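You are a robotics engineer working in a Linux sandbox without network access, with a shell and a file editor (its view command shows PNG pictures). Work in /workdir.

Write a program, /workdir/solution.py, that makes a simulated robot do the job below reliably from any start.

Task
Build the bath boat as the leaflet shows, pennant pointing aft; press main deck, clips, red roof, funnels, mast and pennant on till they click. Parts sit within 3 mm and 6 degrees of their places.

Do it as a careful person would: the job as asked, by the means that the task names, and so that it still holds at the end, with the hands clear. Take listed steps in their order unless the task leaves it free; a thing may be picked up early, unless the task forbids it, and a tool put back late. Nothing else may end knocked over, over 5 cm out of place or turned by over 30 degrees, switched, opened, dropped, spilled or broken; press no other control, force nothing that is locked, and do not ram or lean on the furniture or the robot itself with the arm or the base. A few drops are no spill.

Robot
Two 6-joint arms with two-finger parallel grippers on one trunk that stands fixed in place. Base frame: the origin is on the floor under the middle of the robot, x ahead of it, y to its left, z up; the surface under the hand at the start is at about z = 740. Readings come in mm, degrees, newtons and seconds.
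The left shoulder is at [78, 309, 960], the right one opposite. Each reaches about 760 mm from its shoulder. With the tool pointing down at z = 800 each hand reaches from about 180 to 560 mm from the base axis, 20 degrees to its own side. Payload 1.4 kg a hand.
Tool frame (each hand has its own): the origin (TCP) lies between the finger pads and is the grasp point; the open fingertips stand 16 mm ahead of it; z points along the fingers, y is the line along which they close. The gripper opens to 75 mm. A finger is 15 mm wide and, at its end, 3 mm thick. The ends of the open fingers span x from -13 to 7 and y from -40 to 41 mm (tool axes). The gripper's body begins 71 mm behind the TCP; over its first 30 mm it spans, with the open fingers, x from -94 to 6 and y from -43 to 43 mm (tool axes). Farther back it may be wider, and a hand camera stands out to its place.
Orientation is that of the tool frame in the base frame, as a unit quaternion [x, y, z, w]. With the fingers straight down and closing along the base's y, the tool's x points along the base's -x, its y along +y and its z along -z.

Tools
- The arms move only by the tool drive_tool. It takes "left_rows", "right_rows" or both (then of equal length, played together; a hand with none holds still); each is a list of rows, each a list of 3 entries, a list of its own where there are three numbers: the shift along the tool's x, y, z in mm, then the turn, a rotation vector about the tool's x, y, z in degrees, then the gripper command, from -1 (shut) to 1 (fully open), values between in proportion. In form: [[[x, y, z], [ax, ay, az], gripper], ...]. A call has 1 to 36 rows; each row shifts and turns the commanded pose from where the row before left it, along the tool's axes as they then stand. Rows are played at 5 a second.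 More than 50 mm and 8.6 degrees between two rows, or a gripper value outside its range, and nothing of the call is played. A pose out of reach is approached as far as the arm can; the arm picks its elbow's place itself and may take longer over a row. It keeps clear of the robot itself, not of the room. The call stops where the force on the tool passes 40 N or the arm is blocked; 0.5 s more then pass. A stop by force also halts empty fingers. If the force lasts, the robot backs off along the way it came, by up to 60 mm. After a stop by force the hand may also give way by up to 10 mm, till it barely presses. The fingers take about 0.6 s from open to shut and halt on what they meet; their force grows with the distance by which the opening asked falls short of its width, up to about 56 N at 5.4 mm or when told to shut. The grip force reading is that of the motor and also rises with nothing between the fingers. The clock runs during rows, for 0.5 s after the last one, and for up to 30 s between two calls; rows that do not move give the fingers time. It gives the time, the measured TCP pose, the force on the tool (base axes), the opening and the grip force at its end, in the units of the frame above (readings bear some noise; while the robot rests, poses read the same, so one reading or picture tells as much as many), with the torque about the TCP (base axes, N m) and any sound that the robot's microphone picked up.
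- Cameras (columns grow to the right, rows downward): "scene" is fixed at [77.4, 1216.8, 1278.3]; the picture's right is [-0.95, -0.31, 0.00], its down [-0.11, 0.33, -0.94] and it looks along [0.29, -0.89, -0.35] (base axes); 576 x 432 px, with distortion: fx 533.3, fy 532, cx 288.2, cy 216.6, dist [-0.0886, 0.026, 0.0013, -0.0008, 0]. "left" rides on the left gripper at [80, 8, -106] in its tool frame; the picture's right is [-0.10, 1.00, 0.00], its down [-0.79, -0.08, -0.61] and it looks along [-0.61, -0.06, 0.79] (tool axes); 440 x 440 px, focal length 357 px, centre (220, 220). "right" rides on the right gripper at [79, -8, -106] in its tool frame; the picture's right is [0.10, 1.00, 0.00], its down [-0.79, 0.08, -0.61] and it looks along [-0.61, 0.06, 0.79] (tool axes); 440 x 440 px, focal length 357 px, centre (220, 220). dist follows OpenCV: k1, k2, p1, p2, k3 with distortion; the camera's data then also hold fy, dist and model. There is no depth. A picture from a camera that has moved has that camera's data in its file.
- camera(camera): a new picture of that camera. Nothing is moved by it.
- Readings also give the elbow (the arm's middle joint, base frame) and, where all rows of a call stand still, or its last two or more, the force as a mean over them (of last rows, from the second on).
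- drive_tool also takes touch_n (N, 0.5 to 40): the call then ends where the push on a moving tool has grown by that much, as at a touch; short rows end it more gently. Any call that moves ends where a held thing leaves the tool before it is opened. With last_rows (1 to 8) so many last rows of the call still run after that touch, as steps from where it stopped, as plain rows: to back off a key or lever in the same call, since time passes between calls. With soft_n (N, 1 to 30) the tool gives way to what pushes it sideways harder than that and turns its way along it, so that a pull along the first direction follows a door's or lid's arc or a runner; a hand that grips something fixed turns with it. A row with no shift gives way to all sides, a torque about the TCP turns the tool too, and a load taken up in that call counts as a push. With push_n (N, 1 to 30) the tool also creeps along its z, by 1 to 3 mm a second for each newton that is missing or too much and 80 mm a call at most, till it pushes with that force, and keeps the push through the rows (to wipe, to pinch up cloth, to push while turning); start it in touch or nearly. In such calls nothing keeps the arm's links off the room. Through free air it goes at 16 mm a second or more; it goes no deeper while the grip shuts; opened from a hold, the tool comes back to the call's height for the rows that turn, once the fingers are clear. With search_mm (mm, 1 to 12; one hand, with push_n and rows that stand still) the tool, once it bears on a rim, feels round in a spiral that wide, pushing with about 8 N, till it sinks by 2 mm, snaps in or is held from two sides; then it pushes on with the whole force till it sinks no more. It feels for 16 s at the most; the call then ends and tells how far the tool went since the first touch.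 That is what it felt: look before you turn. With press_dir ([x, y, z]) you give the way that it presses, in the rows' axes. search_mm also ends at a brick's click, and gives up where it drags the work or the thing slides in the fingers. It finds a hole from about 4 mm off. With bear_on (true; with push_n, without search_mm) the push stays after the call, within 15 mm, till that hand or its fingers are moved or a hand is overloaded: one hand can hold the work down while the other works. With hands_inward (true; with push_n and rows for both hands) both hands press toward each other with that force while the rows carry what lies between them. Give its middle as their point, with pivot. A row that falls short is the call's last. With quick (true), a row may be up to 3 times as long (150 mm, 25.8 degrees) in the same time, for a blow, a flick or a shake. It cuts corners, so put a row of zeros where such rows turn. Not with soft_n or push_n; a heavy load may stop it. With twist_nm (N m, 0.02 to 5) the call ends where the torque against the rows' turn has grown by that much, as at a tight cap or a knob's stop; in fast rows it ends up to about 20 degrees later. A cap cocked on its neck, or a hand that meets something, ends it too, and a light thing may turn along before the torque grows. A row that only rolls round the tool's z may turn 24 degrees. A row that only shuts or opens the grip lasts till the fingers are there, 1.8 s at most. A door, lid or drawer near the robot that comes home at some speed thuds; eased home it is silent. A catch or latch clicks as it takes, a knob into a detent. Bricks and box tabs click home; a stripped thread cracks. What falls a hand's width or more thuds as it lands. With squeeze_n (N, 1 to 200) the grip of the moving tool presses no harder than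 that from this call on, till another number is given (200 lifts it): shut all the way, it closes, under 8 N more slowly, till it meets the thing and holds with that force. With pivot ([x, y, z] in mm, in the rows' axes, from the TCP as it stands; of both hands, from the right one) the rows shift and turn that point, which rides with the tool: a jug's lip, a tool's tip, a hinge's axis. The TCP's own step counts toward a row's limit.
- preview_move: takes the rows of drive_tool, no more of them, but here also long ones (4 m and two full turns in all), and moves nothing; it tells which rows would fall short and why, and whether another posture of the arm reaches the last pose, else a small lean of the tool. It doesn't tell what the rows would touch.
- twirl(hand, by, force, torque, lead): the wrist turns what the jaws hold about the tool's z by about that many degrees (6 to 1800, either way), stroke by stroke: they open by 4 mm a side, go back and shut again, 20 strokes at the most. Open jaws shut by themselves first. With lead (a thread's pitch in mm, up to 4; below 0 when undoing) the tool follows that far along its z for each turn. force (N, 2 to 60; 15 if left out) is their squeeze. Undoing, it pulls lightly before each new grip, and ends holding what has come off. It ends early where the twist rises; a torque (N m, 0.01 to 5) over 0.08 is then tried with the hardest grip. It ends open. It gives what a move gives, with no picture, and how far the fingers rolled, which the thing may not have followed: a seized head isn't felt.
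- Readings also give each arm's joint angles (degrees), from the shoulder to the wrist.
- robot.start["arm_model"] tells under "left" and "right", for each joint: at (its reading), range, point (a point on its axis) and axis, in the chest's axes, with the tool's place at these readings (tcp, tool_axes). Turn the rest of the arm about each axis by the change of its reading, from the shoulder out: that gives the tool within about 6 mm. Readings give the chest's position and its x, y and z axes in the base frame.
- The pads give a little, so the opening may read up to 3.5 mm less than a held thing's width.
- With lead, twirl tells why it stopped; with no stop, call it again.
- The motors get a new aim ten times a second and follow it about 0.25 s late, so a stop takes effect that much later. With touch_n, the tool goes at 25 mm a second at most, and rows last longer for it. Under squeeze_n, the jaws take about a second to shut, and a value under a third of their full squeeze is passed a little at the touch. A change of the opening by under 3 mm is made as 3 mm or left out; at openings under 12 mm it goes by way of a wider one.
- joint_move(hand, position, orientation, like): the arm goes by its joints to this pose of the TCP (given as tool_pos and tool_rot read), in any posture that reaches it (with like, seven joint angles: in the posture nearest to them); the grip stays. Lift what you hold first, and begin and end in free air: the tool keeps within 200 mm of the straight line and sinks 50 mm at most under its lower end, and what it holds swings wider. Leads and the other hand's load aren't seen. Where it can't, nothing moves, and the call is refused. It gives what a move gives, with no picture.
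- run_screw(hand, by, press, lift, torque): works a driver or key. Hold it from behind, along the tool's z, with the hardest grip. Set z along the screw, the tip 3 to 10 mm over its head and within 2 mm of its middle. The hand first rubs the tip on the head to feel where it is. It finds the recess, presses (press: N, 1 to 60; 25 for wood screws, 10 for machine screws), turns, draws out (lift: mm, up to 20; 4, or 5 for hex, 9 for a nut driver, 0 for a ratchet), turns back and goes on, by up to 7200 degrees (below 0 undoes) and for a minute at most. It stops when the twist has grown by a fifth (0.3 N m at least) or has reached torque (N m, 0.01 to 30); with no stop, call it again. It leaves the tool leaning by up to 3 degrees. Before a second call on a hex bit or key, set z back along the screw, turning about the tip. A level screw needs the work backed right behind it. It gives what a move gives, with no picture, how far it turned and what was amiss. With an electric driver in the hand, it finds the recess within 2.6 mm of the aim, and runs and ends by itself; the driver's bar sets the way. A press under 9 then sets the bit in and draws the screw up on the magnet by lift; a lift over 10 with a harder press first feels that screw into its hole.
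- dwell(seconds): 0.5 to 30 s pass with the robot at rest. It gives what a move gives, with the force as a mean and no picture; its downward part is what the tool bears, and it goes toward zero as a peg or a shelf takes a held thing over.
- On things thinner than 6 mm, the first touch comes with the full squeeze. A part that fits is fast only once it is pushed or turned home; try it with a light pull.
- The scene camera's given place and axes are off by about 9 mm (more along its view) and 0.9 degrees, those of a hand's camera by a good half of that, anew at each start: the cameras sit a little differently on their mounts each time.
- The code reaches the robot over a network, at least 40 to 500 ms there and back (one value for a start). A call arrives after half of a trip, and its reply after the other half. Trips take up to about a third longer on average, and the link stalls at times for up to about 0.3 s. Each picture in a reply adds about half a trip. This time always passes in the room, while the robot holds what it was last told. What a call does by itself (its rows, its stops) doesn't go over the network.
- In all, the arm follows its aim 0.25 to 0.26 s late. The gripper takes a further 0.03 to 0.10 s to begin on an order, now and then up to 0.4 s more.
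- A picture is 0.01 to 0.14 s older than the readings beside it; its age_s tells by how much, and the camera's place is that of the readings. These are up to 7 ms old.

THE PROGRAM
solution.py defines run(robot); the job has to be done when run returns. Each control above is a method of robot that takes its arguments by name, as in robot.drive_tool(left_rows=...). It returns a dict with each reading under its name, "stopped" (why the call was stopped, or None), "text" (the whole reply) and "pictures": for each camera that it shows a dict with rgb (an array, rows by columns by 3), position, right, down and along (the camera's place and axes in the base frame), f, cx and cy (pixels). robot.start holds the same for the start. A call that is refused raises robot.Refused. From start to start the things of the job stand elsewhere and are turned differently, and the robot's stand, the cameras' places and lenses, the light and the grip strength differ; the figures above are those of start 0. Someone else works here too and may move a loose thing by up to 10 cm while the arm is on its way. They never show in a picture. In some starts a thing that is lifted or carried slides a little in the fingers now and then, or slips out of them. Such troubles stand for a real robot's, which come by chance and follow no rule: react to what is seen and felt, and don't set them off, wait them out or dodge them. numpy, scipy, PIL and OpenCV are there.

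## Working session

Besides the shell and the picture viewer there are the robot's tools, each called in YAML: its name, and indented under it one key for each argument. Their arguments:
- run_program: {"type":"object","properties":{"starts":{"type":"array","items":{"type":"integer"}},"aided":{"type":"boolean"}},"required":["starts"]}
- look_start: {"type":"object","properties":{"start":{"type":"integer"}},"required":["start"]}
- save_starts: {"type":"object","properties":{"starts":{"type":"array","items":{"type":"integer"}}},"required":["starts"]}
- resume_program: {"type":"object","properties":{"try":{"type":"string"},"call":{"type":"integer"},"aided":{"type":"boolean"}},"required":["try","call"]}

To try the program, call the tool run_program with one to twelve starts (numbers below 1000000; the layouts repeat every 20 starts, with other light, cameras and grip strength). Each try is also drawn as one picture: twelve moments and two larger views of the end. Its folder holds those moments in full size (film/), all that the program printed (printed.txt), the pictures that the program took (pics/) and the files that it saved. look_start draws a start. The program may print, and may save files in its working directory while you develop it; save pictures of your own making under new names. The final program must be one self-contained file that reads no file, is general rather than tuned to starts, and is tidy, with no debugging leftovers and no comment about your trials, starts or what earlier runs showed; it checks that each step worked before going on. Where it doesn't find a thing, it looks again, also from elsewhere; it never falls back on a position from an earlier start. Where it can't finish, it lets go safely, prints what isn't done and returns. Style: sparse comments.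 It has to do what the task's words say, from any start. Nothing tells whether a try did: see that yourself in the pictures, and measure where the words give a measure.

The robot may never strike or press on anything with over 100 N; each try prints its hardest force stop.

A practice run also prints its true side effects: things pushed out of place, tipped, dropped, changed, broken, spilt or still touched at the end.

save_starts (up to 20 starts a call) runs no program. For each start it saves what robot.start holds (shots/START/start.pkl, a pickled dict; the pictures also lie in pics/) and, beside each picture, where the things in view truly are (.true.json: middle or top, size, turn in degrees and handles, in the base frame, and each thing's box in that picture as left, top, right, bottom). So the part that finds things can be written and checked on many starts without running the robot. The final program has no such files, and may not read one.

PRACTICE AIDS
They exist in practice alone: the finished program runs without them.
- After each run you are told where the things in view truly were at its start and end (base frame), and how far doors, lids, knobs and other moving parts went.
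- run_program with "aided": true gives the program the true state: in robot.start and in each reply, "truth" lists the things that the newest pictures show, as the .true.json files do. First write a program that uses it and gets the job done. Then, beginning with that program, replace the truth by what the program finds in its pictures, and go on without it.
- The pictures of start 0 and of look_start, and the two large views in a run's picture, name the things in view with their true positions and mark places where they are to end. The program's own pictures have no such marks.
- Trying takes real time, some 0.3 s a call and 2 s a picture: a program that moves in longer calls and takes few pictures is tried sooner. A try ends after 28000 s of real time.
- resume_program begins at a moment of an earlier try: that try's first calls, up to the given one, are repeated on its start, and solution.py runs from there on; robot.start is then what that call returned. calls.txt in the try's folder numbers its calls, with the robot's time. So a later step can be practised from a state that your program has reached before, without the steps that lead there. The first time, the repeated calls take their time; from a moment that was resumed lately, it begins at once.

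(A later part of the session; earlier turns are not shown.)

```bash
cd /workdir; cat src/world.py
```

```text
from kin import *

# Doubts of an arm's readings: joint offsets, shift of its base, sag, place of the fingers, play of the joints.
ARM_DOUBT = np.r_[0.6, 1.0, 1.0, 2.5, 1.5, 2.0, 8.0, 3.0, 3.0, 0.7, 0.7, 1.2, 1.5, [1.0] * 3, [0.4] * 3, [0.13] * 6]
LOOSE, FALLEN, PERCHED = (30, 30, 0.5, 0.4, 0.4, 30), (30, 30, 3, 4, 4, 30), (30, 30, 15, 12, 12, 30)
SLIP, JOLT, ASKEW = (3, 0.3, 3, 1.5, 8, 1.5), (4, 4, 1, 1, 1, 2), (4, 4, 3, 5, 5, 6)
GOOD_FIT, FIRST_FIT, SURE_FIT = 0.38, 0.5, 0.72


def spread(T, sigma, frame=None):
    """Covariance, in the frame T, of moves along the base's axes or along those of another frame."""
    B = adjoint(inv(T) @ (pose(p=T[:3, 3]) if frame is None else frame))
    return B * np.square(sigma) @ B.T


class Frame:
    pose = np.eye(4)

    def lever(self, size):
        return np.zeros((6, size))


TABLE_TOP = Frame()


class Thing:
    def __init__(self, kind, key, first):
        self.kind, self.key, self.slot = kind, key, slice(first, first + 6)
        self.shape = SHAPES[kind]
        self.parent, self.local = None, at(500, 0, TRAY)
        self.placed, self.handled, self.fallen, self.trust = False, False, False, 0.0
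        self.laid_up = np.zeros(3)  # where its top pointed when it was laid down
        self.least_share = 0.3 if self.shape.radius > 100 else 0.6

    @property
    def pose(self):
        return (self.parent or TABLE_TOP).pose @ self.local

    @property
    def centre(self):
        return apply(self.pose, self.shape.centre)

    def lever(self, size):
        """How the pose, in its own frame, follows the estimated quantities."""
        M = adjoint(inv(self.local)) @ self.parent.lever(size)
        M[:, self.slot] += np.eye(6)
        return M

    def adjust(self, step):
        self.local = self.local @ twist(step[self.slot])

    def rests_on(self, other):
        return self is other or isinstance(self.parent, Thing) and self.parent.rests_on(other)

    def meets(self, shape, T):
        between = inv(self.pose) @ T
        return any((np.abs(apply(place, a.skin[::5]) - b.centre) < np.ptp(b.V, axis=0) / 2).all(1).mean() > 0.04
                   for a, b, place in ((shape, self.shape, between), (self.shape, shape, inv(between))))


class Hand:
    """Where a hand truly is: its reading, put right by the estimated errors of its arm."""

    def __init__(self, side, first):
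        self.side, self.slot = side, slice(first, first + len(ARM_DOUBT))
        self.errors = np.zeros(len(ARM_DOUBT))
        self.read = self.pose = self.mount = self.given_mount = np.eye(4)
        self.opening = 75.0
        self.warmth = np.zeros(1)

    def loads(self, T):
        axes, points, _ = posture(self.side, T)
        return axes, points, (np.cross(apply(T, [-40, 0, -110]) - points, -UP) * axes).sum(1)[1:5] / 300

    def truly(self, T):
        axes, points, load = self.loads(T)
        e = self.errors
        T = bent(T, axes, points, e[:6] + e[19:] + np.r_[0, load * e[9:13], 0])
        return pose(p=e[6:9]) @ T @ twist(e[13:19])

    def reading_for(self, T):
        read = T
        for _ in range(4):
            read = read @ twist(untwist(inv(self.truly(read)) @ T))
        return read

    def lever(self, size):
        axes, points, load = self.loads(self.read)
        R = self.read[:3, :3]
        J = np.c_[np.radians(np.cross(axes, self.read[:3, 3] - points)) @ R, axes @ R].T
        M = np.zeros((6, size))
        M[:, self.slot] = np.hstack([J, np.r_[R.T, np.zeros((3, 3))], J[:, 1:5] * load, np.eye(6), J])
        return M

    def adjust(self, step):
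        self.errors = self.errors + step[self.slot]
        self.pose = self.truly(self.read)


class World:
    """Kalman filter over the errors of both arms and the poses of all parts."""

    def __init__(self):
        n = len(ARM_DOUBT)
        self.hands = {'left': Hand('left', 0), 'right': Hand('right', n)}
        kinds = ['hull'] + [step.kind for step in STEPS]
        self.things = [Thing(kind, f'{kind} {i}', 2 * n + 6 * i) for i, kind in enumerate(kinds)]
        self.hull, self.stands = self.things[0], np.zeros((0, 3))
        self.size = 2 * n + 6 * len(kinds)
        self.cov = np.diag(np.r_[ARM_DOUBT, ARM_DOUBT, np.zeros(6 * len(kinds))] ** 2)

    def known(self):
        return [thing for thing in self.things if thing.parent]

    def boat(self):
        return [thing for thing in self.known() if thing.rests_on(self.hull)]

    def obstacles(self, without):
        things = [t for t in self.known() if t not in without and not isinstance(t.parent, Hand)]
        return np.vstack([self.stands] + [apply(t.pose, t.shape.skin) for t in things])

    def bears(self, thing, T):
        """Whether at that pose there would be something for a thing to rest on."""
        points = apply(T, thing.shape.skin[::3])
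        low, gap = points[:, 2].min(), cKDTree(self.obstacles([thing])).query(points, distance_upper_bound=10)[0].min()
        return low > TABLE - 8 and (low < TRAY + 10 or gap < 10)

    def note(self, hand, read):
        """Take a new reading; the farther the arm went, the less is known of its play."""
        moved = norm(untwist(inv(hand.read) @ read) * [1, 1, 1, 4, 4, 4])
        if moved > 0.4:
            keep, play = np.exp(-moved / 12), np.arange(hand.slot.stop - 6, hand.slot.stop)
            hand.errors[-6:] *= keep
            self.cov[play] *= keep
            self.cov[:, play] *= keep
            drift = (0.015 * ARM_DOUBT[:-6]) ** 2 * min(moved, 300) / 100
            self.cov[hand.slot, hand.slot] += np.diag(np.r_[drift, (1 - keep ** 2) * ARM_DOUBT[-6:] ** 2])
        hand.read, hand.pose = read, hand.truly(read)

    def doubt(self, thing, sigma, frame=None):
        self.cov[thing.slot, thing.slot] += spread(thing.pose, sigma, frame)

    def put(self, thing, parent, T, sigma, frame=None):
        thing.parent, thing.local = parent, inv(parent.pose) @ T
        self.cov[thing.slot], self.cov[:, thing.slot] = 0, 0
        self.doubt(thing, sigma, frame)

    def relative(self, thing, other):
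        """Pose of a thing as seen from a hand or another thing, its lever and its covariance."""
        T = inv(other.pose) @ thing.pose
        M = thing.lever(self.size) - adjoint(inv(T)) @ other.lever(self.size)
        return T, M, M @ self.cov @ M.T + 1e-6 * np.eye(6)

    def fuse(self, thing, hand, seen, H):
        for _ in range(2):
            T, M, S = self.relative(thing, hand)
            step = self.cov @ M.T @ np.linalg.solve(S, untwist(inv(T) @ seen))
            for item in self.known() + list(self.hands.values()):
                item.adjust(step)
        gain = M @ self.cov
        self.cov = self.cov - gain.T @ np.linalg.solve(np.eye(6) + H @ S, H) @ gain
        self.cov = (self.cov + self.cov.T) / 2


Landing = namedtuple('Landing', 'evidence odds pose fit')


class Fit:
    def __init__(self, T, H=None, score=0.0, points=0, strain=0.0, extent=1.0):
        self.T, self.H, self.score, self.points, self.strain = T, H, score, points, strain
        self.good = score > GOOD_FIT and strain < 40
        self.merit = score * np.exp(-0.005 * strain) * np.sqrt(extent)


class View:
    """One picture of a hand's camera, and the fitting of parts to it."""

    def __init__(self, world, hand, rgb):
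        if len(hand.warmth) < 20000:
            hand.warmth = np.r_[hand.warmth, warmth_of(rgb)]
        self.world, self.hand, self.picture = world, hand, Picture(rgb, np.median(hand.warmth))
        self.gripper = gripper_shape(hand.opening), inv(hand.mount)
        self.seen, self.missed = {}, set()

    def __contains__(self, thing):
        return thing in self.seen

    def from_base(self):
        return inv(self.hand.pose @ self.hand.mount)

    def scene(self, without=()):
        C = self.from_base()
        return {'gripper': self.gripper, **{t.key: (t.shape, C @ t.pose) for t in self.world.known() if t not in without}}

    def grazes(self, fit):
        return self.from_base()[:3, 2] @ unit(fit.T[:3, 3]) > -0.26

    def edges(self, group, T, scene):
        """The visible edge points of things that move as one, in the frame of the first, which is at T."""
        places = [inv(group[0].pose) @ thing.pose for thing in group] if group[1:] else [np.eye(4)]
        scene = {**scene, **{thing.key: (thing.shape, T @ place) for thing, place in zip(group, places)}}
        step = np.clip(group[0].shape.radius * FOCAL / max(T[2, 3], 50) / 25, 2.0, 5.0)
        tables = [visible_edges(thing.key, scene, self.from_base()[:3, 2], step) for thing in group]
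        for s, place in zip(tables, places):
            s['P'] = apply(place, s['P'])
        return {key: np.concatenate([s[key] for s in tables]) for key in tables[0]}

    def starts(self, s, T, S):
        """Poses to fit from: the best places on a grid over the directions in which the prior is widest."""
        s = pick(s, slice(None, None, len(s['P']) // 130 + 1))
        uv = project(apply(T, s['P']))
        axes = np.linalg.cholesky(S).T
        moves = np.array([project(apply(T @ twist(0.01 * v), s['P'])) - uv for v in axes]) / 0.01
        across = (moves * s['n']).sum(2)
        ways = np.linalg.svd(across)[0].T
        spreads = np.percentile(np.abs(ways @ across), 92, axis=1)
        grids = [np.arange(-n, n + 1) * step / max(spread, 0.1)
                 for spread, step, most in zip(spreads, (2.5, 2.5, 5), (16, 16, 2))
                 for n in [int(min(2.5 * spread / step, most))]]
        steps = np.stack(np.meshgrid(*grids), -1).reshape(-1, 3)
        steps = steps[norm(steps) < 3]
        score = self.picture.agreement(s, uv[:, None] + np.einsum('gk,knd->ngd', steps @ ways[:3], moves, optimize=True))
        score *= np.exp(-0.025 * norm(steps) ** 2)
        found, least = [], 0.8 * score.max()
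        while len(found) < 3 and score.max() > least:
            best = steps[score.argmax()]
            found.append(T @ twist(best @ ways[:3] @ axes))
            score[norm((steps - best) * spreads[:3]) < 6] = 0
        return found, max(min(spreads[0], 2.5), spreads[3])

    def refine(self, group, T, prior, S, scene, reaches, expected):
        stiffness, s, laid = np.linalg.inv(S), None, T
        for reach in reaches:
            if s is None or np.abs(project(apply(T, s['P'])) - project(apply(laid, s['P']))).max() > 3:
                s, laid = self.edges(group, T, scene), T
                if len(s['P']) < 12:
                    return Fit(T)
            offset, strength = self.picture.match(s, project(apply(T, s['P'])), reach)
            H, g = edge_terms(s, T, offset, edge_weight(offset, strength, reach), group[0].kind not in SYMMETRY)
            T = T @ twist(np.linalg.solve(H + stiffness, g + stiffness @ untwist(inv(T) @ prior)))
        weight = np.where(s['inner'] == s['outer'], 0.5, 1.0)
        score = np.average(strength * np.exp(-0.5 * (offset / 1.1) ** 2), weights=weight)
        error = untwist(inv(prior) @ T)
        return Fit(T, H, score, len(offset), error @ stiffness @ error, min(len(offset) / expected, 1))

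    def fit(self, group, prior, S, scene, near=False):
        """The pose near a prior one (camera frame, covariance S) at which the edges match best."""
        s = self.edges(group, prior, scene)
        if len(s['P']) < 12:
            return Fit(prior)
        starts, slack = ([], 2) if near else self.starts(s, prior, S)
        reaches = [r for r in (9, 6, 4) if r < 2.5 * slack] + [3, 2, 2]
        fits = [self.refine(group, T, prior, S, scene, reaches, len(s['P'])) for T in starts or [prior]]
        best = max(fits, key=lambda fit: fit.merit)
        if 0.3 < best.score < SURE_FIT:
            fits.append(self.refine(group, best.T, prior, S, scene, (12, 9, 9, 6, 4, 3, 2, 2), len(s['P'])))
        return max(fits, key=lambda fit: fit.merit)

    def follow(self, thing, jolts=(), riders=(), near=False):
        """Fit a thing where it is expected; with jolts (covariances), also try whether it has been shifted."""
        T, _, S = self.world.relative(thing, self.hand)
        group, prior, scene = [thing, *riders], inv(self.hand.mount) @ T, self.scene()
        fit, shifted = self.fit(group, prior, S, scene, near), 0
        for jolt, doubtful in zip(jolts if fit.points else (), (0.8, 0.5)):
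            other = self.fit(group, prior, S + jolt, scene) if fit.merit < doubtful else fit
            if other.good and other.merit > 1.1 * fit.merit and other.points > 25:
                fit, shifted = other, jolt
        if fit.good or thing.parent is self.hand and fit.score > 0.25 and fit.strain < 12:
            loose = thing.parent is TABLE_TOP and thing is not self.world.hull
            blur = 0.4 if riders else 12 * max(SURE_FIT - fit.score, 0) * loose
            H = np.linalg.solve(np.eye(6) + fit.H * np.repeat([blur, blur / 2], 3) ** 2, fit.H)
            self.world.cov[thing.slot, thing.slot] += shifted
            self.world.fuse(thing, self.hand, self.hand.mount @ fit.T, H)
            self.seen[thing] = fit
            self.missed.discard(thing)
        elif thing not in self.seen and fit.points > 25:
            if riders and fit.points > 150 or self.share(thing, prior, scene) > thing.least_share:
                self.missed.add(thing)
        return fit

    def share(self, thing, T, scene):
        """The part of a thing that lies in the picture and is not hidden."""
        X = apply(T, thing.shape.skin[::len(thing.shape.skin) // 60])
        uv = project(X)
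        depth = cast(uv, {key: item for key, item in scene.items() if key != thing.key})[0]
        return (in_frame(uv) & (depth > X[:, 2] - 2)).mean()

    def likeness(self, thing, T, scene):
        """How well the picture inside a thing's outline suits it: the right colours, and no edges but its own."""
        uv = np.argwhere(silhouette(thing.shape, T, shrink=2))[:, ::-1] * 2 + 0.5
        _, _, colour, owner = cast(uv, {**scene, thing.key: (thing.shape, T)})
        use = owner == thing.key
        x, y = uv[use].astype(int).T
        known = cKDTree(project(apply(T, self.edges([thing], T, scene)['sharp']))).query(uv[use])[0] < 3.5
        stray = np.clip(np.sqrt(self.picture.tensor[y, x, ::2].sum(1)) / 0.06 - 1, 0, 1) * ~known
        return np.sqrt(self.picture.maybe[colour[use], y, x].mean()) * np.exp(-2.5 * stray.mean())

    def showing(self, things):
        """Those of the things that lie in the picture, the largest first."""
        def size(thing):
            T = self.from_base() @ thing.pose
            uv = np.clip(project(apply(T, thing.shape.V)), 0, SIDE)
            return np.ptp(uv, axis=0).prod() * (apply(T, thing.shape.centre)[2] > 20 - 0.5 * thing.shape.radius)

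        return sorted((thing for thing in things if size(thing) > 400), key=size, reverse=True)

    def follow_boat(self, suspects):
        world, hull = self.world, self.world.hull
        riders = [t for t in world.boat() if t.placed and t not in suspects and t.kind != 'wheel']
        world.doubt(hull, (0.3, 0.3, 0, 0, 0, 0.2))
        T, _, S = world.relative(hull, self.hand)
< truncated lines 312-326 >
...things:
            if thing.parent is self.hand:
                world.doubt(thing, np.multiply(SLIP, 0.08), grip)
                self.follow(thing, [spread(thing.pose, np.multiply(SLIP, k), grip) for k in (1, 2.5)])
        if hull.parent and (self.showing([hull]) or not hull.trust):
            self.follow_boat(suspects)
        for thing in self.showing(world.known()):
            if thing.parent is TABLE_TOP and thing is not hull:
                world.doubt(thing, (0.15, 0.15, 0, 0, 0, 12 / thing.shape.radius))
            elif not (thing.rests_on(hull) and hull in self.seen and world.boat()[1:]):
                continue
            if thing.kind == 'wheel':
                world.doubt(thing, (0, 0, 0, 0, 6, 0), thing.pose)
            self.follow(thing, [spread(thing.pose, np.multiply(ASKEW, k)) for k in (1, 2) if thing in suspects])

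    def rate(self):
        """Trust a thing as far as it fits; one that is missed twice is forgotten."""
        for thing in self.world.known():
            if thing in self and not self.grazes(self.seen[thing]):
                score = self.seen[thing].score
                thing.trust = max((thing.trust + score) / 2, thing.trust - 0.04) if thing.trust else score
            elif thing in self.missed and thing.parent is TABLE_TOP:
                if not thing.trust and thing is not self.world.hull:
                    thing.parent = None
                thing.trust = 0.0

    def relocate(self, group):
        """Look for the boat, with all that is on it, round its last place: a guess, and the fit from it."""
        C, hull, scene = self.from_base(), group[0], self.scene()
        points = np.vstack([apply(thing.pose, thing.shape.skin[::9]) for thing in group])
        X = apply(C, points)
        depth, _, colour, _ = cast(project(X), {thing.key: scene[thing.key] for thing in group})
        use = (np.abs(depth - X[:, 2]) < 2) & (colour != COLOURS.index('tan'))
        local, colour = apply(inv(hull.pose), points[use]), colour[use]
        hidden = [item for key, item in scene.items() if key not in [thing.key for thing in group]]
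        like = self.picture.like - self.picture.like.mean((1, 2), keepdims=True) - 0.3
        like *= 1 - np.max([silhouette(*item) for item in hidden], 0)
        options = []
        for dx, dy, turn in product(range(-120, 121, 8), range(-120, 121, 8), (-8, 0, 8)):
            T = pose(p=(dx, dy, 0)) @ hull.pose @ at(yaw=turn)
            uv = project(apply(C @ T, local))
            inside = in_frame(uv)
            x, y = uv[inside].astype(int).T
            options.append((like[colour[inside], y, x].sum(), T))
        guesses = []
        for score, T in sorted(options, key=lambda option: -option[0])[:60]:
            if score > 0 and len(guesses) < 3 and all(norm((T - other)[:3, 3]) > 20 for other in guesses):
                guesses.append(T)
        fits = [(T, self.fit(group, C @ T, spread(T, (6, 6, 1.5, 0.7, 0.7, 4)), scene)) for T in guesses]
        return max(fits, key=lambda option: option[1].score, default=(None, Fit(None)))

    def adopt(self, thing, guess, fit, doubt, riders=()):
        """Take a thing to rest where a fit puts it, at the height and tilt of the guess, if the picture bears it out."""
        world, T = self.world, inv(self.from_base()) @ fit.T
        before = thing.parent, thing.local, world.cov.copy()
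        centre = apply(guess, thing.shape.centre)
        spot = self.on_plane(project(apply(fit.T, thing.shape.centre)), centre[2])
        world.put(thing, TABLE_TOP, at(*spot, yaw_of(T @ inv(guess))) @ at(*-centre) @ guess, doubt)
        if thing.kind == 'wheel':
            world.doubt(thing, (0, 0, 0, 0, 10, 0), thing.pose)
        if self.follow(thing, riders=self.showing(riders), near=True).good:
            thing.trust = fit.score
            return True
        thing.parent, thing.local, world.cov = before
        return False

    def on_plane(self, uv, z):
        C = self.hand.pose @ self.hand.mount
        ray = C[:3, :3] @ rays(np.asarray(uv, float))
        return C[:3, 3] + ray * (z - C[2, 3]) / min(ray[2], -0.05)

    def guesses(self, thing, rests, free):
        """Poses on the table at which the thing would fill a patch of its colour, best first."""
        shape, C = thing.shape, self.from_base()
        like = cv2.resize(self.picture.like[shape.colours[0]], None, fx=0.5, fy=0.5, interpolation=cv2.INTER_AREA) * free
        _, _, stats, middles = cv2.connectedComponentsWithStats((like > 0.5).astype(np.uint8))
        like, free = (np.pad(a, 110).astype(np.float32) for a in (like, free))
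        found = []
        for patch, (area, middle) in enumerate(zip(stats[1:, 4], middles[1:] * 2 + 0.5)):
            for rest, turns in rests if area > 12 else ():
                centre = apply(rest, shape.centre)
                spot = self.on_plane(middle, centre[2])
                across = shape.radius * FOCAL / 2 / apply(C, spot)[2]
                for yaw in turns if reachable(spot, shape) and across > 6 and 0.08 < area / across ** 2 < 8 else ():
                    T = at(*spot, yaw) @ at(*-centre) @ rest
                    mask = silhouette(shape, C @ T, shape.colours[0], 2)
                    x, y, w, h = cv2.boundingRect(mask)
                    inside = np.pad(mask[y:y + h, x:x + w], 3)
                    around = cv2.dilate(inside, np.ones((7, 7), np.uint8)) - inside
                    m = int(min(0.5 * across + 2, 100))
                    window = np.s_[y + 107 - m:y + 113 + h + m, x + 107 - m:x + 113 + w + m]
                    hit, shown, spill = (cv2.matchTemplate(a[window], b.astype(np.float32), cv2.TM_CCORR)
                                         for a, b in ((like, inside), (free, inside), (like, around)))
                    score = hit / (np.maximum(shown, 0.5 * inside.sum()) + spill + 0.3 * np.maximum(area - hit, 1))
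                    dy, dx = np.unravel_index(score.argmax(), score.shape)
                    moved = self.on_plane(middle + 2 * np.array([dx - m, dy - m]), centre[2])
                    found.append((score.max(), patch, pose(p=moved - spot) @ T))
        best = []
        for score, patch, T in sorted(found, key=lambda f: -f[0]):
            rivals = [other for origin, other in best if origin == patch]
            if score > 0.4 and len(rivals) < 4 and all(np.abs(untwist(inv(T) @ other)).max() > 25 for other in rivals):
                best.append((patch, T))
        return [T for _, T in best[:20]]

    def tracings(self, thing, rests, free):
        """Poses at which a flat part's upper edges lie over edges seen; its colour may be that of the table."""
        shape, C, half = thing.shape, self.from_base(), int(0.6 * thing.shape.radius)
        eye, middle = inv(C)[:3, 3], self.on_plane((MIDDLE, 280), TRAY)
        cells = middle + 2 * np.stack(np.meshgrid(*[np.arange(-100 - half, 101 + half)] * 2, 0), -1)[:, :, 0]
        field = self.picture.grain(project(apply(C, cells)), free)
        upper = shape.crease & (np.maximum(shape.n1[:, 2], shape.n2[:, 2]) > 0.9)
        found = []
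        for (rest, _), yaw in product(rests, range(0, 360, 5)):
            centre = apply(rest, shape.centre)
            T = at(*self.on_plane((MIDDLE, 280), centre[2]), yaw) @ at(*-centre) @ rest
            sight = apply(T, shape.V) - eye
            flat = (eye + sight * (TRAY - eye[2]) / sight[:, 2:] - middle)[:, :2] / 2 + half
            score = cv2.matchTemplate(field, strokes(flat[shape.a[upper]], flat[shape.b[upper]], 2 * half + 1), cv2.TM_CCORR)
            y, x = np.unravel_index(score.argmax(), score.shape)
            shift = (cells[y + half, x + half] - middle) * (centre[2] - eye[2]) / (TRAY - eye[2])
            found.append((score.max(), pose(p=shift) @ T))
        return [T for _, T in sorted(found, key=lambda f: -f[0])[:4]]

    def sightings(self, thing, scene, free):
        """Guesses at a standing thing that the picture bears out, each with its fit and its doubt."""
        for guess in self.guesses(thing, ways_to_lie(thing)[0], free):
            fit = self.fit([thing], self.from_base() @ guess, spread(guess, (5, 5, 3, 1.5, 1.5, 7)), scene)
            if self.convinces(thing, fit, scene):
                yield guess, fit, LOOSE

    def convinces(self, thing, fit, scene):
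        return (fit.score > FIRST_FIT and fit.points >= 40 and not self.grazes(fit)
                and self.share(thing, fit.T, scene) > thing.least_share)

    def weigh(self, thing, guess, S, scene):
        """The fit from a guess, and how much speaks for it."""
        fit = self.fit([thing], self.from_base() @ guess, S, scene)
        shows = fit.points >= 30 and self.share(thing, fit.T, scene) > 0.3
        return fit, fit.merit * self.likeness(thing, fit.T, scene) if shows else 0.0

    def landings(self, thing, scene):
        """How a fallen part may lie, on any side or askew on something; the likeliest way first."""
        C, shape, found = self.from_base(), thing.shape, []
        free = 1 - np.max([silhouette(*item, None if key == 'gripper' else shape.colours[0], 2)
                           for key, item in scene.items()], 0)
        find = self.tracings if thing.kind == 'deck' else self.guesses
        for rests, perched in product(ways_to_lie(thing), (False, True)):
            for guess in find(thing, askew(shape, rests) if perched else rests, free):
                sight = pose(C[:3, :3].T if perched else None, apply(guess, shape.centre))
                S = spread(guess, (3, 3, 20, 12, 12, 12) if perched else (5, 5, 3, 4, 4, 7), sight)
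                fit, evidence = self.weigh(thing, guess, S, scene)
                T = inv(C) @ fit.T
                odds = (0.85 if perched else 1) * (0.92 if tilt_of(T) > 45 else 1)
                if evidence and self.world.bears(thing, T):
                    found.append(Landing(odds * evidence, odds, T, fit))
        return sorted(found, key=lambda landing: -landing.evidence)

    def fallen_sightings(self, thing, scene):
        return [(way.pose, way.fit, PERCHED) for way in self.landings(thing, scene)
                if way.evidence > 0.26 and self.convinces(thing, way.fit, scene)][:1]

    def search(self):
        """Look for lost and doubtful things anywhere in the picture; where two claim one spot, the better fit wins."""
        world = self.world
        things = [t for t in world.things if t.trust < SURE_FIT and t.parent in (None, TABLE_TOP)
                  and not (t is world.hull and (t.trust or world.boat()[1:]))]
        scene = self.scene(things)
        free = 1 - np.max([silhouette(*item, shrink=2) for item in scene.values()], 0)
        claims = [(kind, *sighting) for kind, thing in {t.kind: t for t in sorted(things, key=lambda t: t.fallen)}.items()
                  for sighting in (self.fallen_sightings(thing, scene) if thing.fallen else self.sightings(thing, scene, free))]
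        for kind, guess, fit, doubt in sorted(claims, key=lambda claim: -claim[2].score):
            T = inv(self.from_base()) @ fit.T
            clash = [thing for thing in world.known() if thing.trust and thing.meets(SHAPES[kind], T)
                     and (doubt is LOOSE or thing.kind == kind)]
            thing = min((t for t in things if t.kind == kind),
                        key=lambda t: (t not in clash, t.trust, norm((t.pose - T)[:3, 3]) if t.parent else 150))
            weaker = all(t in things and t.trust < fit.score - 0.08 for t in clash + [thing])
            cradle = doubt is LOOSE and (norm(world.stands - apply(T, thing.shape.centre)) < 10).any()
            if weaker and not cradle and reachable(T[:3, 3], thing.shape) and self.adopt(thing, guess, fit, doubt):
                for other in set(clash) - {thing}:
                    other.parent, other.trust = None, 0.0
                    self.seen.pop(other, None)


def verdict(views, thing, spot):
    """The pose of a fallen part near a spot that suits all views best, and how well it does."""
    scenes, best = [view.scene([thing]) for view in views], (0.0, None)
    for view, scene in zip(views, scenes):
        near = [way for way in view.landings(thing, scene)
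                if norm(apply(way.pose, thing.shape.centre) - spot) < 30 + thing.shape.radius]
        for way in near[:5]:
            S = spread(way.pose, (2.5, 2.5, 2.5, 2, 2, 3))
            odds = way.odds * (1.25 if way.pose[:3, 2] @ thing.laid_up > 0.7 else 1)
            evidence = odds * np.mean([v.weigh(thing, way.pose, S, s)[1] for v, s in zip(views, scenes)])
            best = max(best, (evidence, way.pose), key=lambda option: option[0])
    return best


def reachable(spot, shape):
    return spot[0] > 150 and abs(spot[1]) < 620 and np.hypot(spot[0] - 60, abs(spot[1]) - 300) < 630 + shape.radius / 2


def ways_to_lie(thing):
    """For each side that may be down, the foot first: poses, each with the turns about the vertical to try it at."""
    kind, shape, period = thing.kind, thing.shape, SYMMETRY.get(thing.kind, 1)
    turns = -90 + wrap(np.arange(0, period, 10), period)
    floor = (TABLE + TRAY) / 2
    T = at(z=floor - shape.V[:, 2].min() if thing.fallen else STAND_HEIGHT.get(kind, TRAY))
    ways = [[(T @ pose(rot('y', roll)), turns) for roll in ((-20, 0, 20) if kind == 'wheel' else (0,))]]
    if thing.fallen and kind in TURNING_GRIPS:
        sides = [rot('z', a)[:, 0] for a in range(0, period, 90)] + [UP] * (kind in SYMMETRY)
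        sides = [shape.falls_on(side) for side in sides]
        for down in np.unique(np.round(np.array(sides) * [1, kind in SYMMETRY, 1], 2), axis=0):
            R = Rotation.align_vectors([-UP], [down])[0].as_matrix()
            ways += [[(shape.laid(R, floor * UP), np.arange(0, 360, 10))]] * bool(down[2] > -0.9)
    return ways


def askew(shape, rests):
    leans = [np.eye(3)] + [rot(axis, sign * min(22, 1400 / shape.radius)) for axis, sign in product('xy', (1, -1))]
    return [(shape.laid(lean @ rests[0][0][:3, :3], height * UP), np.arange(0, 360, 15))
            for lean, height in product(leans, TRAY + np.array([5, 35, 65]))]


def find_mount(mount, pictures):
    """The camera's place on the hand, from the outline of the fingers at several openings."""
    T, stiffness = inv(mount), np.diag(np.array([6, 6, 6, 0.6, 0.6, 0.6]) ** -2.0)
    camera = adjoint(inv(mount))
    stiffness = camera.T @ stiffness @ camera
    for reach in (30, 24, 18, 12, 8, 6, 4, 3, 2, 2):
        H, g = stiffness, stiffness @ untwist(inv(T) @ inv(mount))
        for picture, opening in pictures:
            s = visible_edges('gripper', {'gripper': (gripper_shape(opening), T)}, np.zeros(3))
            s = pick(s, s['outline'] & (s['sharp'][:, 2] > -40))
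            offset, strength = picture.match(s, project(apply(T, s['P'])), reach)
            terms = edge_terms(s, T, offset, edge_weight(offset, strength, reach))
            H, g = H + terms[0], g + terms[1]
        T = T @ twist(np.linalg.solve(H, g))
    return inv(T)
```

```bash
cd /workdir; cat src/geo.py src/kin.py src/parts.py
```

```text
from collections import namedtuple
from contextlib import suppress
from copy import copy
from functools import cached_property
from itertools import product

import cv2
import numpy as np
from scipy.spatial import ConvexHull, cKDTree
from scipy.spatial.transform import Rotation


def rot(axis, degrees):
    return Rotation.from_euler(axis, degrees, degrees=True).as_matrix()


def pose(R=None, p=(0, 0, 0)):
    T = np.eye(4)
    T[:3, 3] = p
    if R is not None:
        T[:3, :3] = R
    return T


def at(x=0.0, y=0.0, z=0.0, yaw=0.0):
    return pose(rot('z', yaw), (x, y, z))


def inv(T):
    return pose(T[:3, :3].T, -T[:3, :3].T @ T[:3, 3])


def apply(T, points):
    return np.asarray(points, float) @ T[:3, :3].T + T[:3, 3]


def twist(v):
    """Pose from a shift (mm) and a rotation vector (degrees)."""
    return pose(Rotation.from_rotvec(v[3:], degrees=True).as_matrix(), v[:3])


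def untwist(T):
    return np.r_[T[:3, 3], Rotation.from_matrix(T[:3, :3]).as_rotvec(degrees=True)]


def yaw_of(T):
    return np.degrees(np.arctan2(T[1, 0] - T[0, 1], T[0, 0] + T[1, 1]))


def tilt_of(T):
    return np.degrees(np.arccos(np.clip(T[2, 2], -1, 1)))


def wrap(angle, period=360.0):
    return (angle + period / 2) % period - period / 2


def norm(v):
    return np.linalg.norm(v, axis=-1)


def unit(v):
    return v / np.maximum(norm(v), 1e-9)[..., None]


def loft(rings, colours, closed=False, bevel=0.0, place=None):
    """Solid through anticlockwise rings, listed from below; closed joins the last ring to the first."""
    n, m = len(rings[0]), len(rings)
    colours = [colours] * m if isinstance(colours, str) else colours
    faces = [([k * n + i, k * n + (i + 1) % n, (k + 1) % m * n + (i + 1) % n, (k + 1) % m * n + i], colours[k])
             for k in range(m if closed else m - 1) for i in range(n)]
    if not closed:
        faces += [(list(range(n))[::-1], colours[0]), (list(range((m - 1) * n, m * n)), colours[-1])]
    points = np.vstack(rings)
    return points if place is None else apply(place, points), faces, bevel


def level(outline, z):
    return np.c_[outline, np.full(len(outline), z)]


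def rectangle(length, width, x=0.0, y=0.0):
    return np.array([[-1, -1], [1, -1], [1, 1], [-1, 1]]) * [length / 2, width / 2] + [x, y]


def box(length, width, z0, z1, colour, x=0.0, y=0.0, **more):
    return loft([level(rectangle(length, width, x, y), z) for z in (z0, z1)], colour, **more)


def hood(length, width, height, wall, depth, colour, **more):
    """A box with a recess in its underside."""
    inner, outer = rectangle(length - 2 * wall, width - 2 * wall), rectangle(length, width)
    return loft([level(inner, depth), level(inner, 0), level(outer, 0), level(outer, height)], colour, **more)


def lathe(profile, colours, x=0.0, y=0.0, sides=24, **more):
    a = np.arange(sides) * 2 * np.pi / sides
    circle = np.c_[np.cos(a), np.sin(a)] / np.cos(np.pi / sides) ** 0.67
    return loft([level(circle * r + [x, y], z) for r, z in profile], colours, **more)


def adjoint(T):
    R = T[:3, :3]
    return np.block([[R, np.radians(np.cross(T[:3, 3], R.T).T)], [np.zeros((3, 3)), R]])
from parts import *

UP = np.array([0.0, 0.0, 1.0])
DOWN = np.diag([-1.0, 1.0, -1.0])
BASES = {'left': np.array([60.0, 300.0, 960.0]), 'right': np.array([60.0, -300.0, 960.0])}
UPPER_ARM, FOREARM = 264.0, 252.3
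JOINT_STIFFNESS = np.array([6.0, 7.0, 5.5, 0.2, 0.2, 0.17])  # N m per degree


def posture(side, T):
    """Axes of the six joints, points on them, and the least margin to a limit (degrees or mm)."""
    base = BASES[side]
    x, _, z = T[:3, :3].T
    wrist = apply(T, [-44, 0, -166.5])
    out = unit((wrist - base) * [1, 1, 0])
    across = np.array([-out[1], out[0], 0])
    link = unit(z - across * (across @ z))
    knuckle, shoulder = wrist - 73.8 * link, base + 20 * out
    span = norm(knuckle - shoulder)
    rise = np.arctan2(knuckle[2] - shoulder[2], (knuckle - shoulder) @ out)
    rise += np.arccos(np.clip((UPPER_ARM ** 2 + span ** 2 - FOREARM ** 2) / (2 * UPPER_ARM * span), -1, 1))
    elbow = shoulder + UPPER_ARM * (np.cos(rise) * out + np.sin(rise) * UP)
    fore = unit(knuckle - elbow)
    sway = (link @ out) * -UP + link[2] * out
    pitch = np.degrees(np.arctan2(fore @ -sway, fore @ link))
    roll = np.degrees(np.arctan2(np.cross(sway, x) @ z, sway @ x))
    off_body = (apply(T, [[80, 0, -106], [0, 0, 0]])[:, ::2] - [[192, 878], [230, 870]]).max(1).min()
    off_other_arm = norm(T[:2, 3] - base[:2] * [1, -1]) - 290
    margin = min(UPPER_ARM + FOREARM - span, span - 200, 88 - abs(pitch - 13.75), 118 - abs(roll),
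                 70 - abs(np.degrees(np.arcsin(across @ z))), off_body, off_other_arm)
    axes = np.array([UP, across, across, across, sway, z])
    return axes, np.array([base, shoulder, elbow, knuckle, wrist, wrist]), margin


def sways(side, T):
    """Whether the arm is stretched so far that it swings on for a second after a move."""
    points = posture(side, T)[1]
    return norm(points[3] - points[1]) > 460


def bent(T, axes, points, degrees):
    turns = Rotation.from_rotvec(axes * degrees[:, None], degrees=True).as_matrix()
    for R, point in zip(turns[::-1], points[::-1]):
        T = pose(R, point - R @ point) @ T
    return T


def give(side, T, point, force=-UP):
    """Degrees by which the joints yield when the hand exerts a force at a point."""
    axes, points, _ = posture(side, T)
    return np.cross(axes, point - points) @ force / 1000 / JOINT_STIFFNESS


def straining(side, T, point, force, share=0.7, sideways=np.zeros(3)):
    """The aim at which a hand that is held at T pushes down at a point; the wrist is given a share of its part."""
    axes, points, _ = posture(side, T)
    down = force * give(side, T, point) * np.repeat([1, share], 3)
    return bent(T, axes, points, down + give(side, T, point, sideways))
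from vis import *

TABLE, TRAY = 740.0, 744.6
LYING = pose(rot('x', 90))


def boat_outline(*starboard):
    half = np.array(starboard, float) * [1, -1]
    return np.vstack([half, half[::-1] * [1, -1]])


def inset(outline, by):
    n = unit(np.roll(outline, -1, 0) - outline)[:, ::-1] * [-1, 1]
    m = np.roll(n, 1, 0)
    return outline + by * (n + m) / (1 + (n * m).sum(1))[:, None]


def hull_shape():
    rim = boat_outline((-99.9, 55), (53.9, 55), (99, 44), (129, 25), (141, 8))
    walls = [(5.9, 0), (0, 33.8), (0, 44), (2.4, 44), (2.4, 33), (2.8, 32.5), (8.2, 5)]
    solids = [loft([level(inset(rim, by), z) for by, z in walls], ['red'] + ['white'] * 3 + ['red'] * 3)]
    for x, length, width in ((-53.8, 55.2, 43.2), (33, 71, 37.5)):
        solids.append(loft([level(rectangle(length - by, width - by, x), z)
                            for by, z in ((0, 5), (0, 11.8), (5.4, 11.8), (5.4, 5))], 'red', closed=True))
    for y in (40, -40):
        for aft, fore, top in ((-141.8, -132.8, 41.7), (-132.8, -123, 25.5), (-123, -99.9, 41.7)):
            solids.append(box(fore - aft, 10, 16.3, top, 'red', (aft + fore) / 2, y))
    return Shape(*solids)


def deck_shape():
    edge = boat_outline((-116.8, 50.8), (32.9, 50.8), (76.8, 40.1), (105.4, 21.9), (116.1, 6.7))
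    rings = [lathe([(14.4, 4.3), (14.4, 9.2), (11.8, 9.2), (11.8, 4.3)], 'tan', x, y, closed=True)
             for x, y in ((-98.2, 28.4), (-98.2, -28.4), (65, 0))]
    pegs = [lathe([(r, 4.3), (r, top)], 'tan', x, y, sides=16)
            for x, y, r, top in ((33, 28, 4.8, 15.4), (33, -28, 4.8, 15.4), (98, 0, 3.3, 14.5))]
    return Shape(loft([level(edge, 0), level(edge, 4.3)], 'tan'),
                 box(68.2, 41.2, 4.3, 19.7, 'tan', -32, bevel=1.3), *rings, *pegs)


def wheel_shape():
    return Shape(*[lathe([(21.9, z), (21.9, z + 3.2)], 'yellow', place=LYING, sides=32) for z in (-33, 29.8)],
                 *[box(3, 41.8, -29.8, 29.8, 'yellow', place=LYING @ at(yaw=a)) for a in (0, 60, 120)],
                 lathe([(4, -46.8), (4, 46.8)], 'steel', place=LYING, sides=12))


def sailor_shape(colour):
    return Shape(lathe([(10.5, 0), (11.1, 16.3), (10.2, 23), (6, 27.1)], colour),
                 lathe([(6, 27.1), (8.5, 32.3), (7.9, 39.5)], 'skin'),
                 lathe([(9.6, 39.5), (9.6, 42.1), (6, 44.8)], 'white'))


def house_shape(length, width, height, sill, lintel, side_panes, end_panes):
    """Panes are given as their width and the places of their middles."""
    return Shape(hood(length, width, height, 3.3, height - 3.3, 'white', bevel=0.5),
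                 *[box(side_panes[0], 1, sill, lintel, 'glass', x, s * (width / 2 - 0.4))
                   for x in side_panes[1] for s in (1, -1)],
                 *[box(1, end_panes[0], sill, lintel, 'glass', s * (length / 2 - 0.4), y)
                   for y in end_panes[1] for s in (1, -1)])


def stack(colour, *steps):
    bottoms = [0] + [top for _, top in steps]
    return [lathe([(r, z), (r, top)], colour) for (r, top), z in zip(steps, bottoms)]


SHAPES = {
    'hull': hull_shape(),
    'deck': deck_shape(),
    'wheel': wheel_shape(),
    'motor': Shape(box(48, 36, 0, 22.6, 'green', bevel=3), lathe([(11.5, 22.6), (11.5, 23.4)], 'white')),
    'ballast': Shape(box(61.4, 30.1, 0, 19.7, 'steel', bevel=1.5)),
    'clip': Shape(box(25.4, 11.9, 7.3, 17, 'black', bevel=1.2), box(7.8, 9.4, 0, 7.3, 'black')),
    'cabin': house_shape(76.6, 48.7, 30.9, 9.4, 22.6, (9.9, np.arange(-2, 3) * 13.75), (14.4, (-10.2, 10.2))),
    'sun deck': Shape(hood(83.4, 55.6, 12.2, 3, 6.2, 'blue', bevel=1),
                      box(27, 27, 12.2, 21.5, 'blue', 20.2, bevel=0.6), lathe([(6.7, 12.2), (6.7, 24.3)], 'blue', -21.8)),
    'life ring': Shape(lathe([(13.8, 0), (16.3, 2.5), (16.3, 6.7), (13.8, 9.2), (10.2, 9.2), (7.7, 6.7),
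                              (7.7, 2.5), (10.2, 0)], 'orange', closed=True)),
    'wheelhouse': house_shape(35.5, 35.5, 27, 9.2, 18.3, *[(9.8, (-6.9, 6.9))] * 2),
    'roof': Shape(hood(42.3, 42.3, 12, 3, 6.2, 'red', bevel=0.5)),
    'orange sailor': sailor_shape('orange'),
    'green sailor': sailor_shape('green'),
    'blue sailor': sailor_shape('blue'),
    'mast': Shape(*stack('brown', (7.8, 12.4), (5.8, 69.8), (3.2, 82.4))),
    'funnel': Shape(lathe([(10, 0), (10, 36), (10, 46), (10, 56)], ['yellow', 'red', 'yellow', 'yellow']),
                    lathe([(5.5, 56), (5.5, 65.4)], 'yellow')),
    'pennant': Shape(lathe([(7, 0), (7, 18.1), (5.1, 20.3)], 'pink'),
                     loft([level([[-6, 2.5], [-6, 19.2], [-33, 11.3]], z) for z in (-1.5, 1.5)], 'pink', place=LYING)),
    'crown': Shape(lathe([(12.3, 0), (12.3, 13.4), (6, 13.4), (6, 0)], 'black', closed=True)),
}

CRADLE = Shape(*[box(24, 12, -30, 12, 'tray', 0, y) for y in (40, -40)])

# Turns about the upright axis that leave a part looking the same; the parts not listed are round.
SYMMETRY = {'hull': 360, 'deck': 360, 'sun deck': 360, 'pennant': 360, 'wheelhouse': 90, 'roof': 90,
            'wheel': 180, 'motor': 180, 'ballast': 180, 'clip': 180, 'cabin': 180}
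LOOSE_ON_TOP = ('life ring', 'orange sailor', 'green sailor', 'blue sailor', 'crown')
SHOULDERED = ('deck', 'mast')  # held just above a shoulder, so that sliding fingers still press
STAND_HEIGHT = {'hull': TABLE, 'wheel': 774.4, 'clip': 747.0}

# The leaflet's steps: name, kind, what carries it, its place there, how deep it engages, whether it clicks.
Step = namedtuple('Step', 'name kind base place depth clicks')
STEPS = [Step(*step) for step in (
    ('motor', 'motor', 'hull', (-53.8, 0, 5), 7, False),
    ('ballast', 'ballast', 'hull', (33, 0, 5), 7, False),
    ('deck', 'deck', 'hull', (20.8, 0, 34.8), 9, True),
    ('wheel', 'wheel', 'hull', (-127.9, 0, 29.6), 17, False),
    ('port clip', 'clip', 'hull', (-127.9, 40, 34.5), 8.5, True),
    ('starboard clip', 'clip', 'hull', (-127.9, -40, 34.5), 8.5, True),
    ('cabin', 'cabin', 'deck', (-32, 0, 4.3), 16, False),
    ('sun deck', 'sun deck', 'cabin', (0, 0, 24.8), 6.2, False),
    ('life ring', 'life ring', 'sun deck', (-21.8, 0, 12.2), 12, False),
    ('wheelhouse', 'wheelhouse', 'sun deck', (20.2, 0, 12.2), 9.5, False),
    ('roof', 'roof', 'wheelhouse', (0, 0, 20.8), 6.2, True),
    ('orange sailor', 'orange sailor', 'deck', (65, 0, 4.3), 4.9, False),
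    ('green sailor', 'green sailor', 'deck', (-98.2, 28.4, 4.3), 4.9, False),
    ('blue sailor', 'blue sailor', 'deck', (-98.2, -28.4, 4.3), 4.9, False),
    ('mast', 'mast', 'deck', (98, 0, 4.3), 10, True),
    ('port funnel', 'funnel', 'deck', (33, 28, 4.3), 11, True),
    ('starboard funnel', 'funnel', 'deck', (33, -28, 4.3), 11, True),
    ('pennant', 'pennant', 'mast', (0, 0, 69.8), 12.5, True),
    ('port crown', 'crown', 'port funnel', (0, 0, 56), 9.5, False),
    ('starboard crown', 'crown', 'starboard funnel', (0, 0, 56), 9.5, False),
)]

# Ways to hold a part: where the fingertips go, the width there, and the headings of the hand in the part's frame.
ALONG, ACROSS, AROUND = (90, -90), (0, 180), tuple(range(-180, 180, 15))
GRIPS = {
    'hull': [((-98.6, 0, 33), 8, ALONG), ((-98.7, 0, 40.3), 2.4, ALONG),
             *[((x, y, 40.3), 2.4, ACROSS) for x in (0, -45) for y in (53.8, -53.8)]],
    'motor': [((0, 0, 10), 47.6, ALONG), ((0, 0, 10), 35.6, ACROSS)],
    'ballast': [((0, 0, 10), 61.4, ALONG), ((0, 0, 10), 30.1, ACROSS)],
    'deck': [((-32, 0, 8), 67.6, ALONG), ((-12, 0, 8), 40.8, ACROSS)],
    'wheel': [((0, 0, 10), 3, ALONG)],
    'clip': [((0, y, z), 25.4, ALONG) for z, y in ((10, 0), (10, 3.5), (10, -3.5), (12.5, 5), (12.5, -5))],
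    'cabin': [((0, 0, 13), 48.7, ACROSS)],
    'sun deck': [((20, 0, 15), 26.6, ALONG), ((0, 0, 4), 55.3, ACROSS), ((-21.8, 0, 16), 13.4, AROUND)],
    'life ring': [((0, 0, 2.8), 32.6, AROUND)],
    'wheelhouse': [((0, 0, 12), 35.5, ALONG + ACROSS)],
    'roof': [((0, 0, 3.5), 42.3, ALONG + ACROSS)],
    'mast': [((0, 0, z), 11.6, AROUND) for z in (15.5, 32, 48)],
    'funnel': [((0, 0, z), 20, AROUND) for z in (24, 38)],
    'pennant': [((0, 0, 4), 14, (0, 15, -15, 180, 165, -165))],
    'crown': [((0, 0, 3), 24.8, AROUND)],
    **{colour + ' sailor': [((0, 0, 9), 22, AROUND)] for colour in ('orange', 'green', 'blue')},
}

# Ways to hold a part that has tumbled: the middle of the grip, its width, and the part's axis along which it closes.
TURNING_GRIPS = {
    'motor': [((0, 0, 11), width, axis) for axis, width in enumerate((47.6, 35.6, 22.6))],
    'ballast': [((0, 0, 10), width, axis) for axis, width in enumerate((61.4, 30.1, 19.7))],
    'wheelhouse': [((0, 0, 13.5), width, axis) for axis, width in enumerate((35.5, 35.5, 27))],
    'roof': [((0, 0, 6), width, axis) for axis, width in enumerate((42.3, 42.3, 12))],
    'clip': [((0, 0, 12), width, axis) for axis, width in enumerate((25.4, 11.9))],
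    'cabin': [((0, 0, 15), 48.7, 1), *[((x, y, 15.4), 30.9, 2) for x in (28, -28) for y in (14, -14)]],
    'sun deck': [((20, 0, 19.5), 26.6, 0), *[((x, 0, 6), 55.3, 1) for x in (0, 25, -25)],
                 *[((x, y, 6), 12.2, 2) for x in (34, -34) for y in (21, -21)]],
    'life ring': [((0, 0, 4.6), 32.6, 1)],
    'mast': [((0, 0, 40), 11.6, 1)],
    'funnel': [((0, 0, 32), 20, 1)],
    'pennant': [((0, 0, 9), 14, 1), ((0, 0, 10), 20.3, 2)],
    'crown': [((0, 0, 6.7), 24.8, 1)],
    **{colour + ' sailor': [((0, 0, 14), 22, 1)] for colour in ('orange', 'green', 'blue')},
}

FINGERTIP, FINGER_END = np.array([0.5, 0.0, 16.0]), np.array([3.2, 0.0, 16.0])
# Sections of a finger in the tool frame: z, near x, far x, inner y, outer y.
FINGER = np.array([[-66, 8.8, -92, 3.0, 22.0], [-53, 8.8, -92, 2.8, 22.0], [-46, 8.8, -68, 2.6, 19.5],
                   [-36, 8.8, -49, 2.0, 15.2], [-24, 8.8, -39.4, 1.5, 10.2], [-12, 8.3, -28.4, 0.7, 6.1],
                   [-2, 8.4, -19.7, 0.1, 4.3], [6, 8.3, -12.7, -0.1, 3.0], [13, 8.0, -5.3, -0.2, 2.0],
                   [16, 5.1, -2.7, 0.1, 1.8]])


def gripper_shape(opening):
    fingers = [loft([level(np.array([[far, inner], [near, inner], [near, outer], [far, outer]])[::s] * [1, s]
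                           + [0, s * opening / 2], z) for z, near, far, inner, outer in FINGER], 'finger')
               for s in (1, -1)]
    return Shape(*fingers, box(104, 150, -100, -64, 'finger', -42))
```

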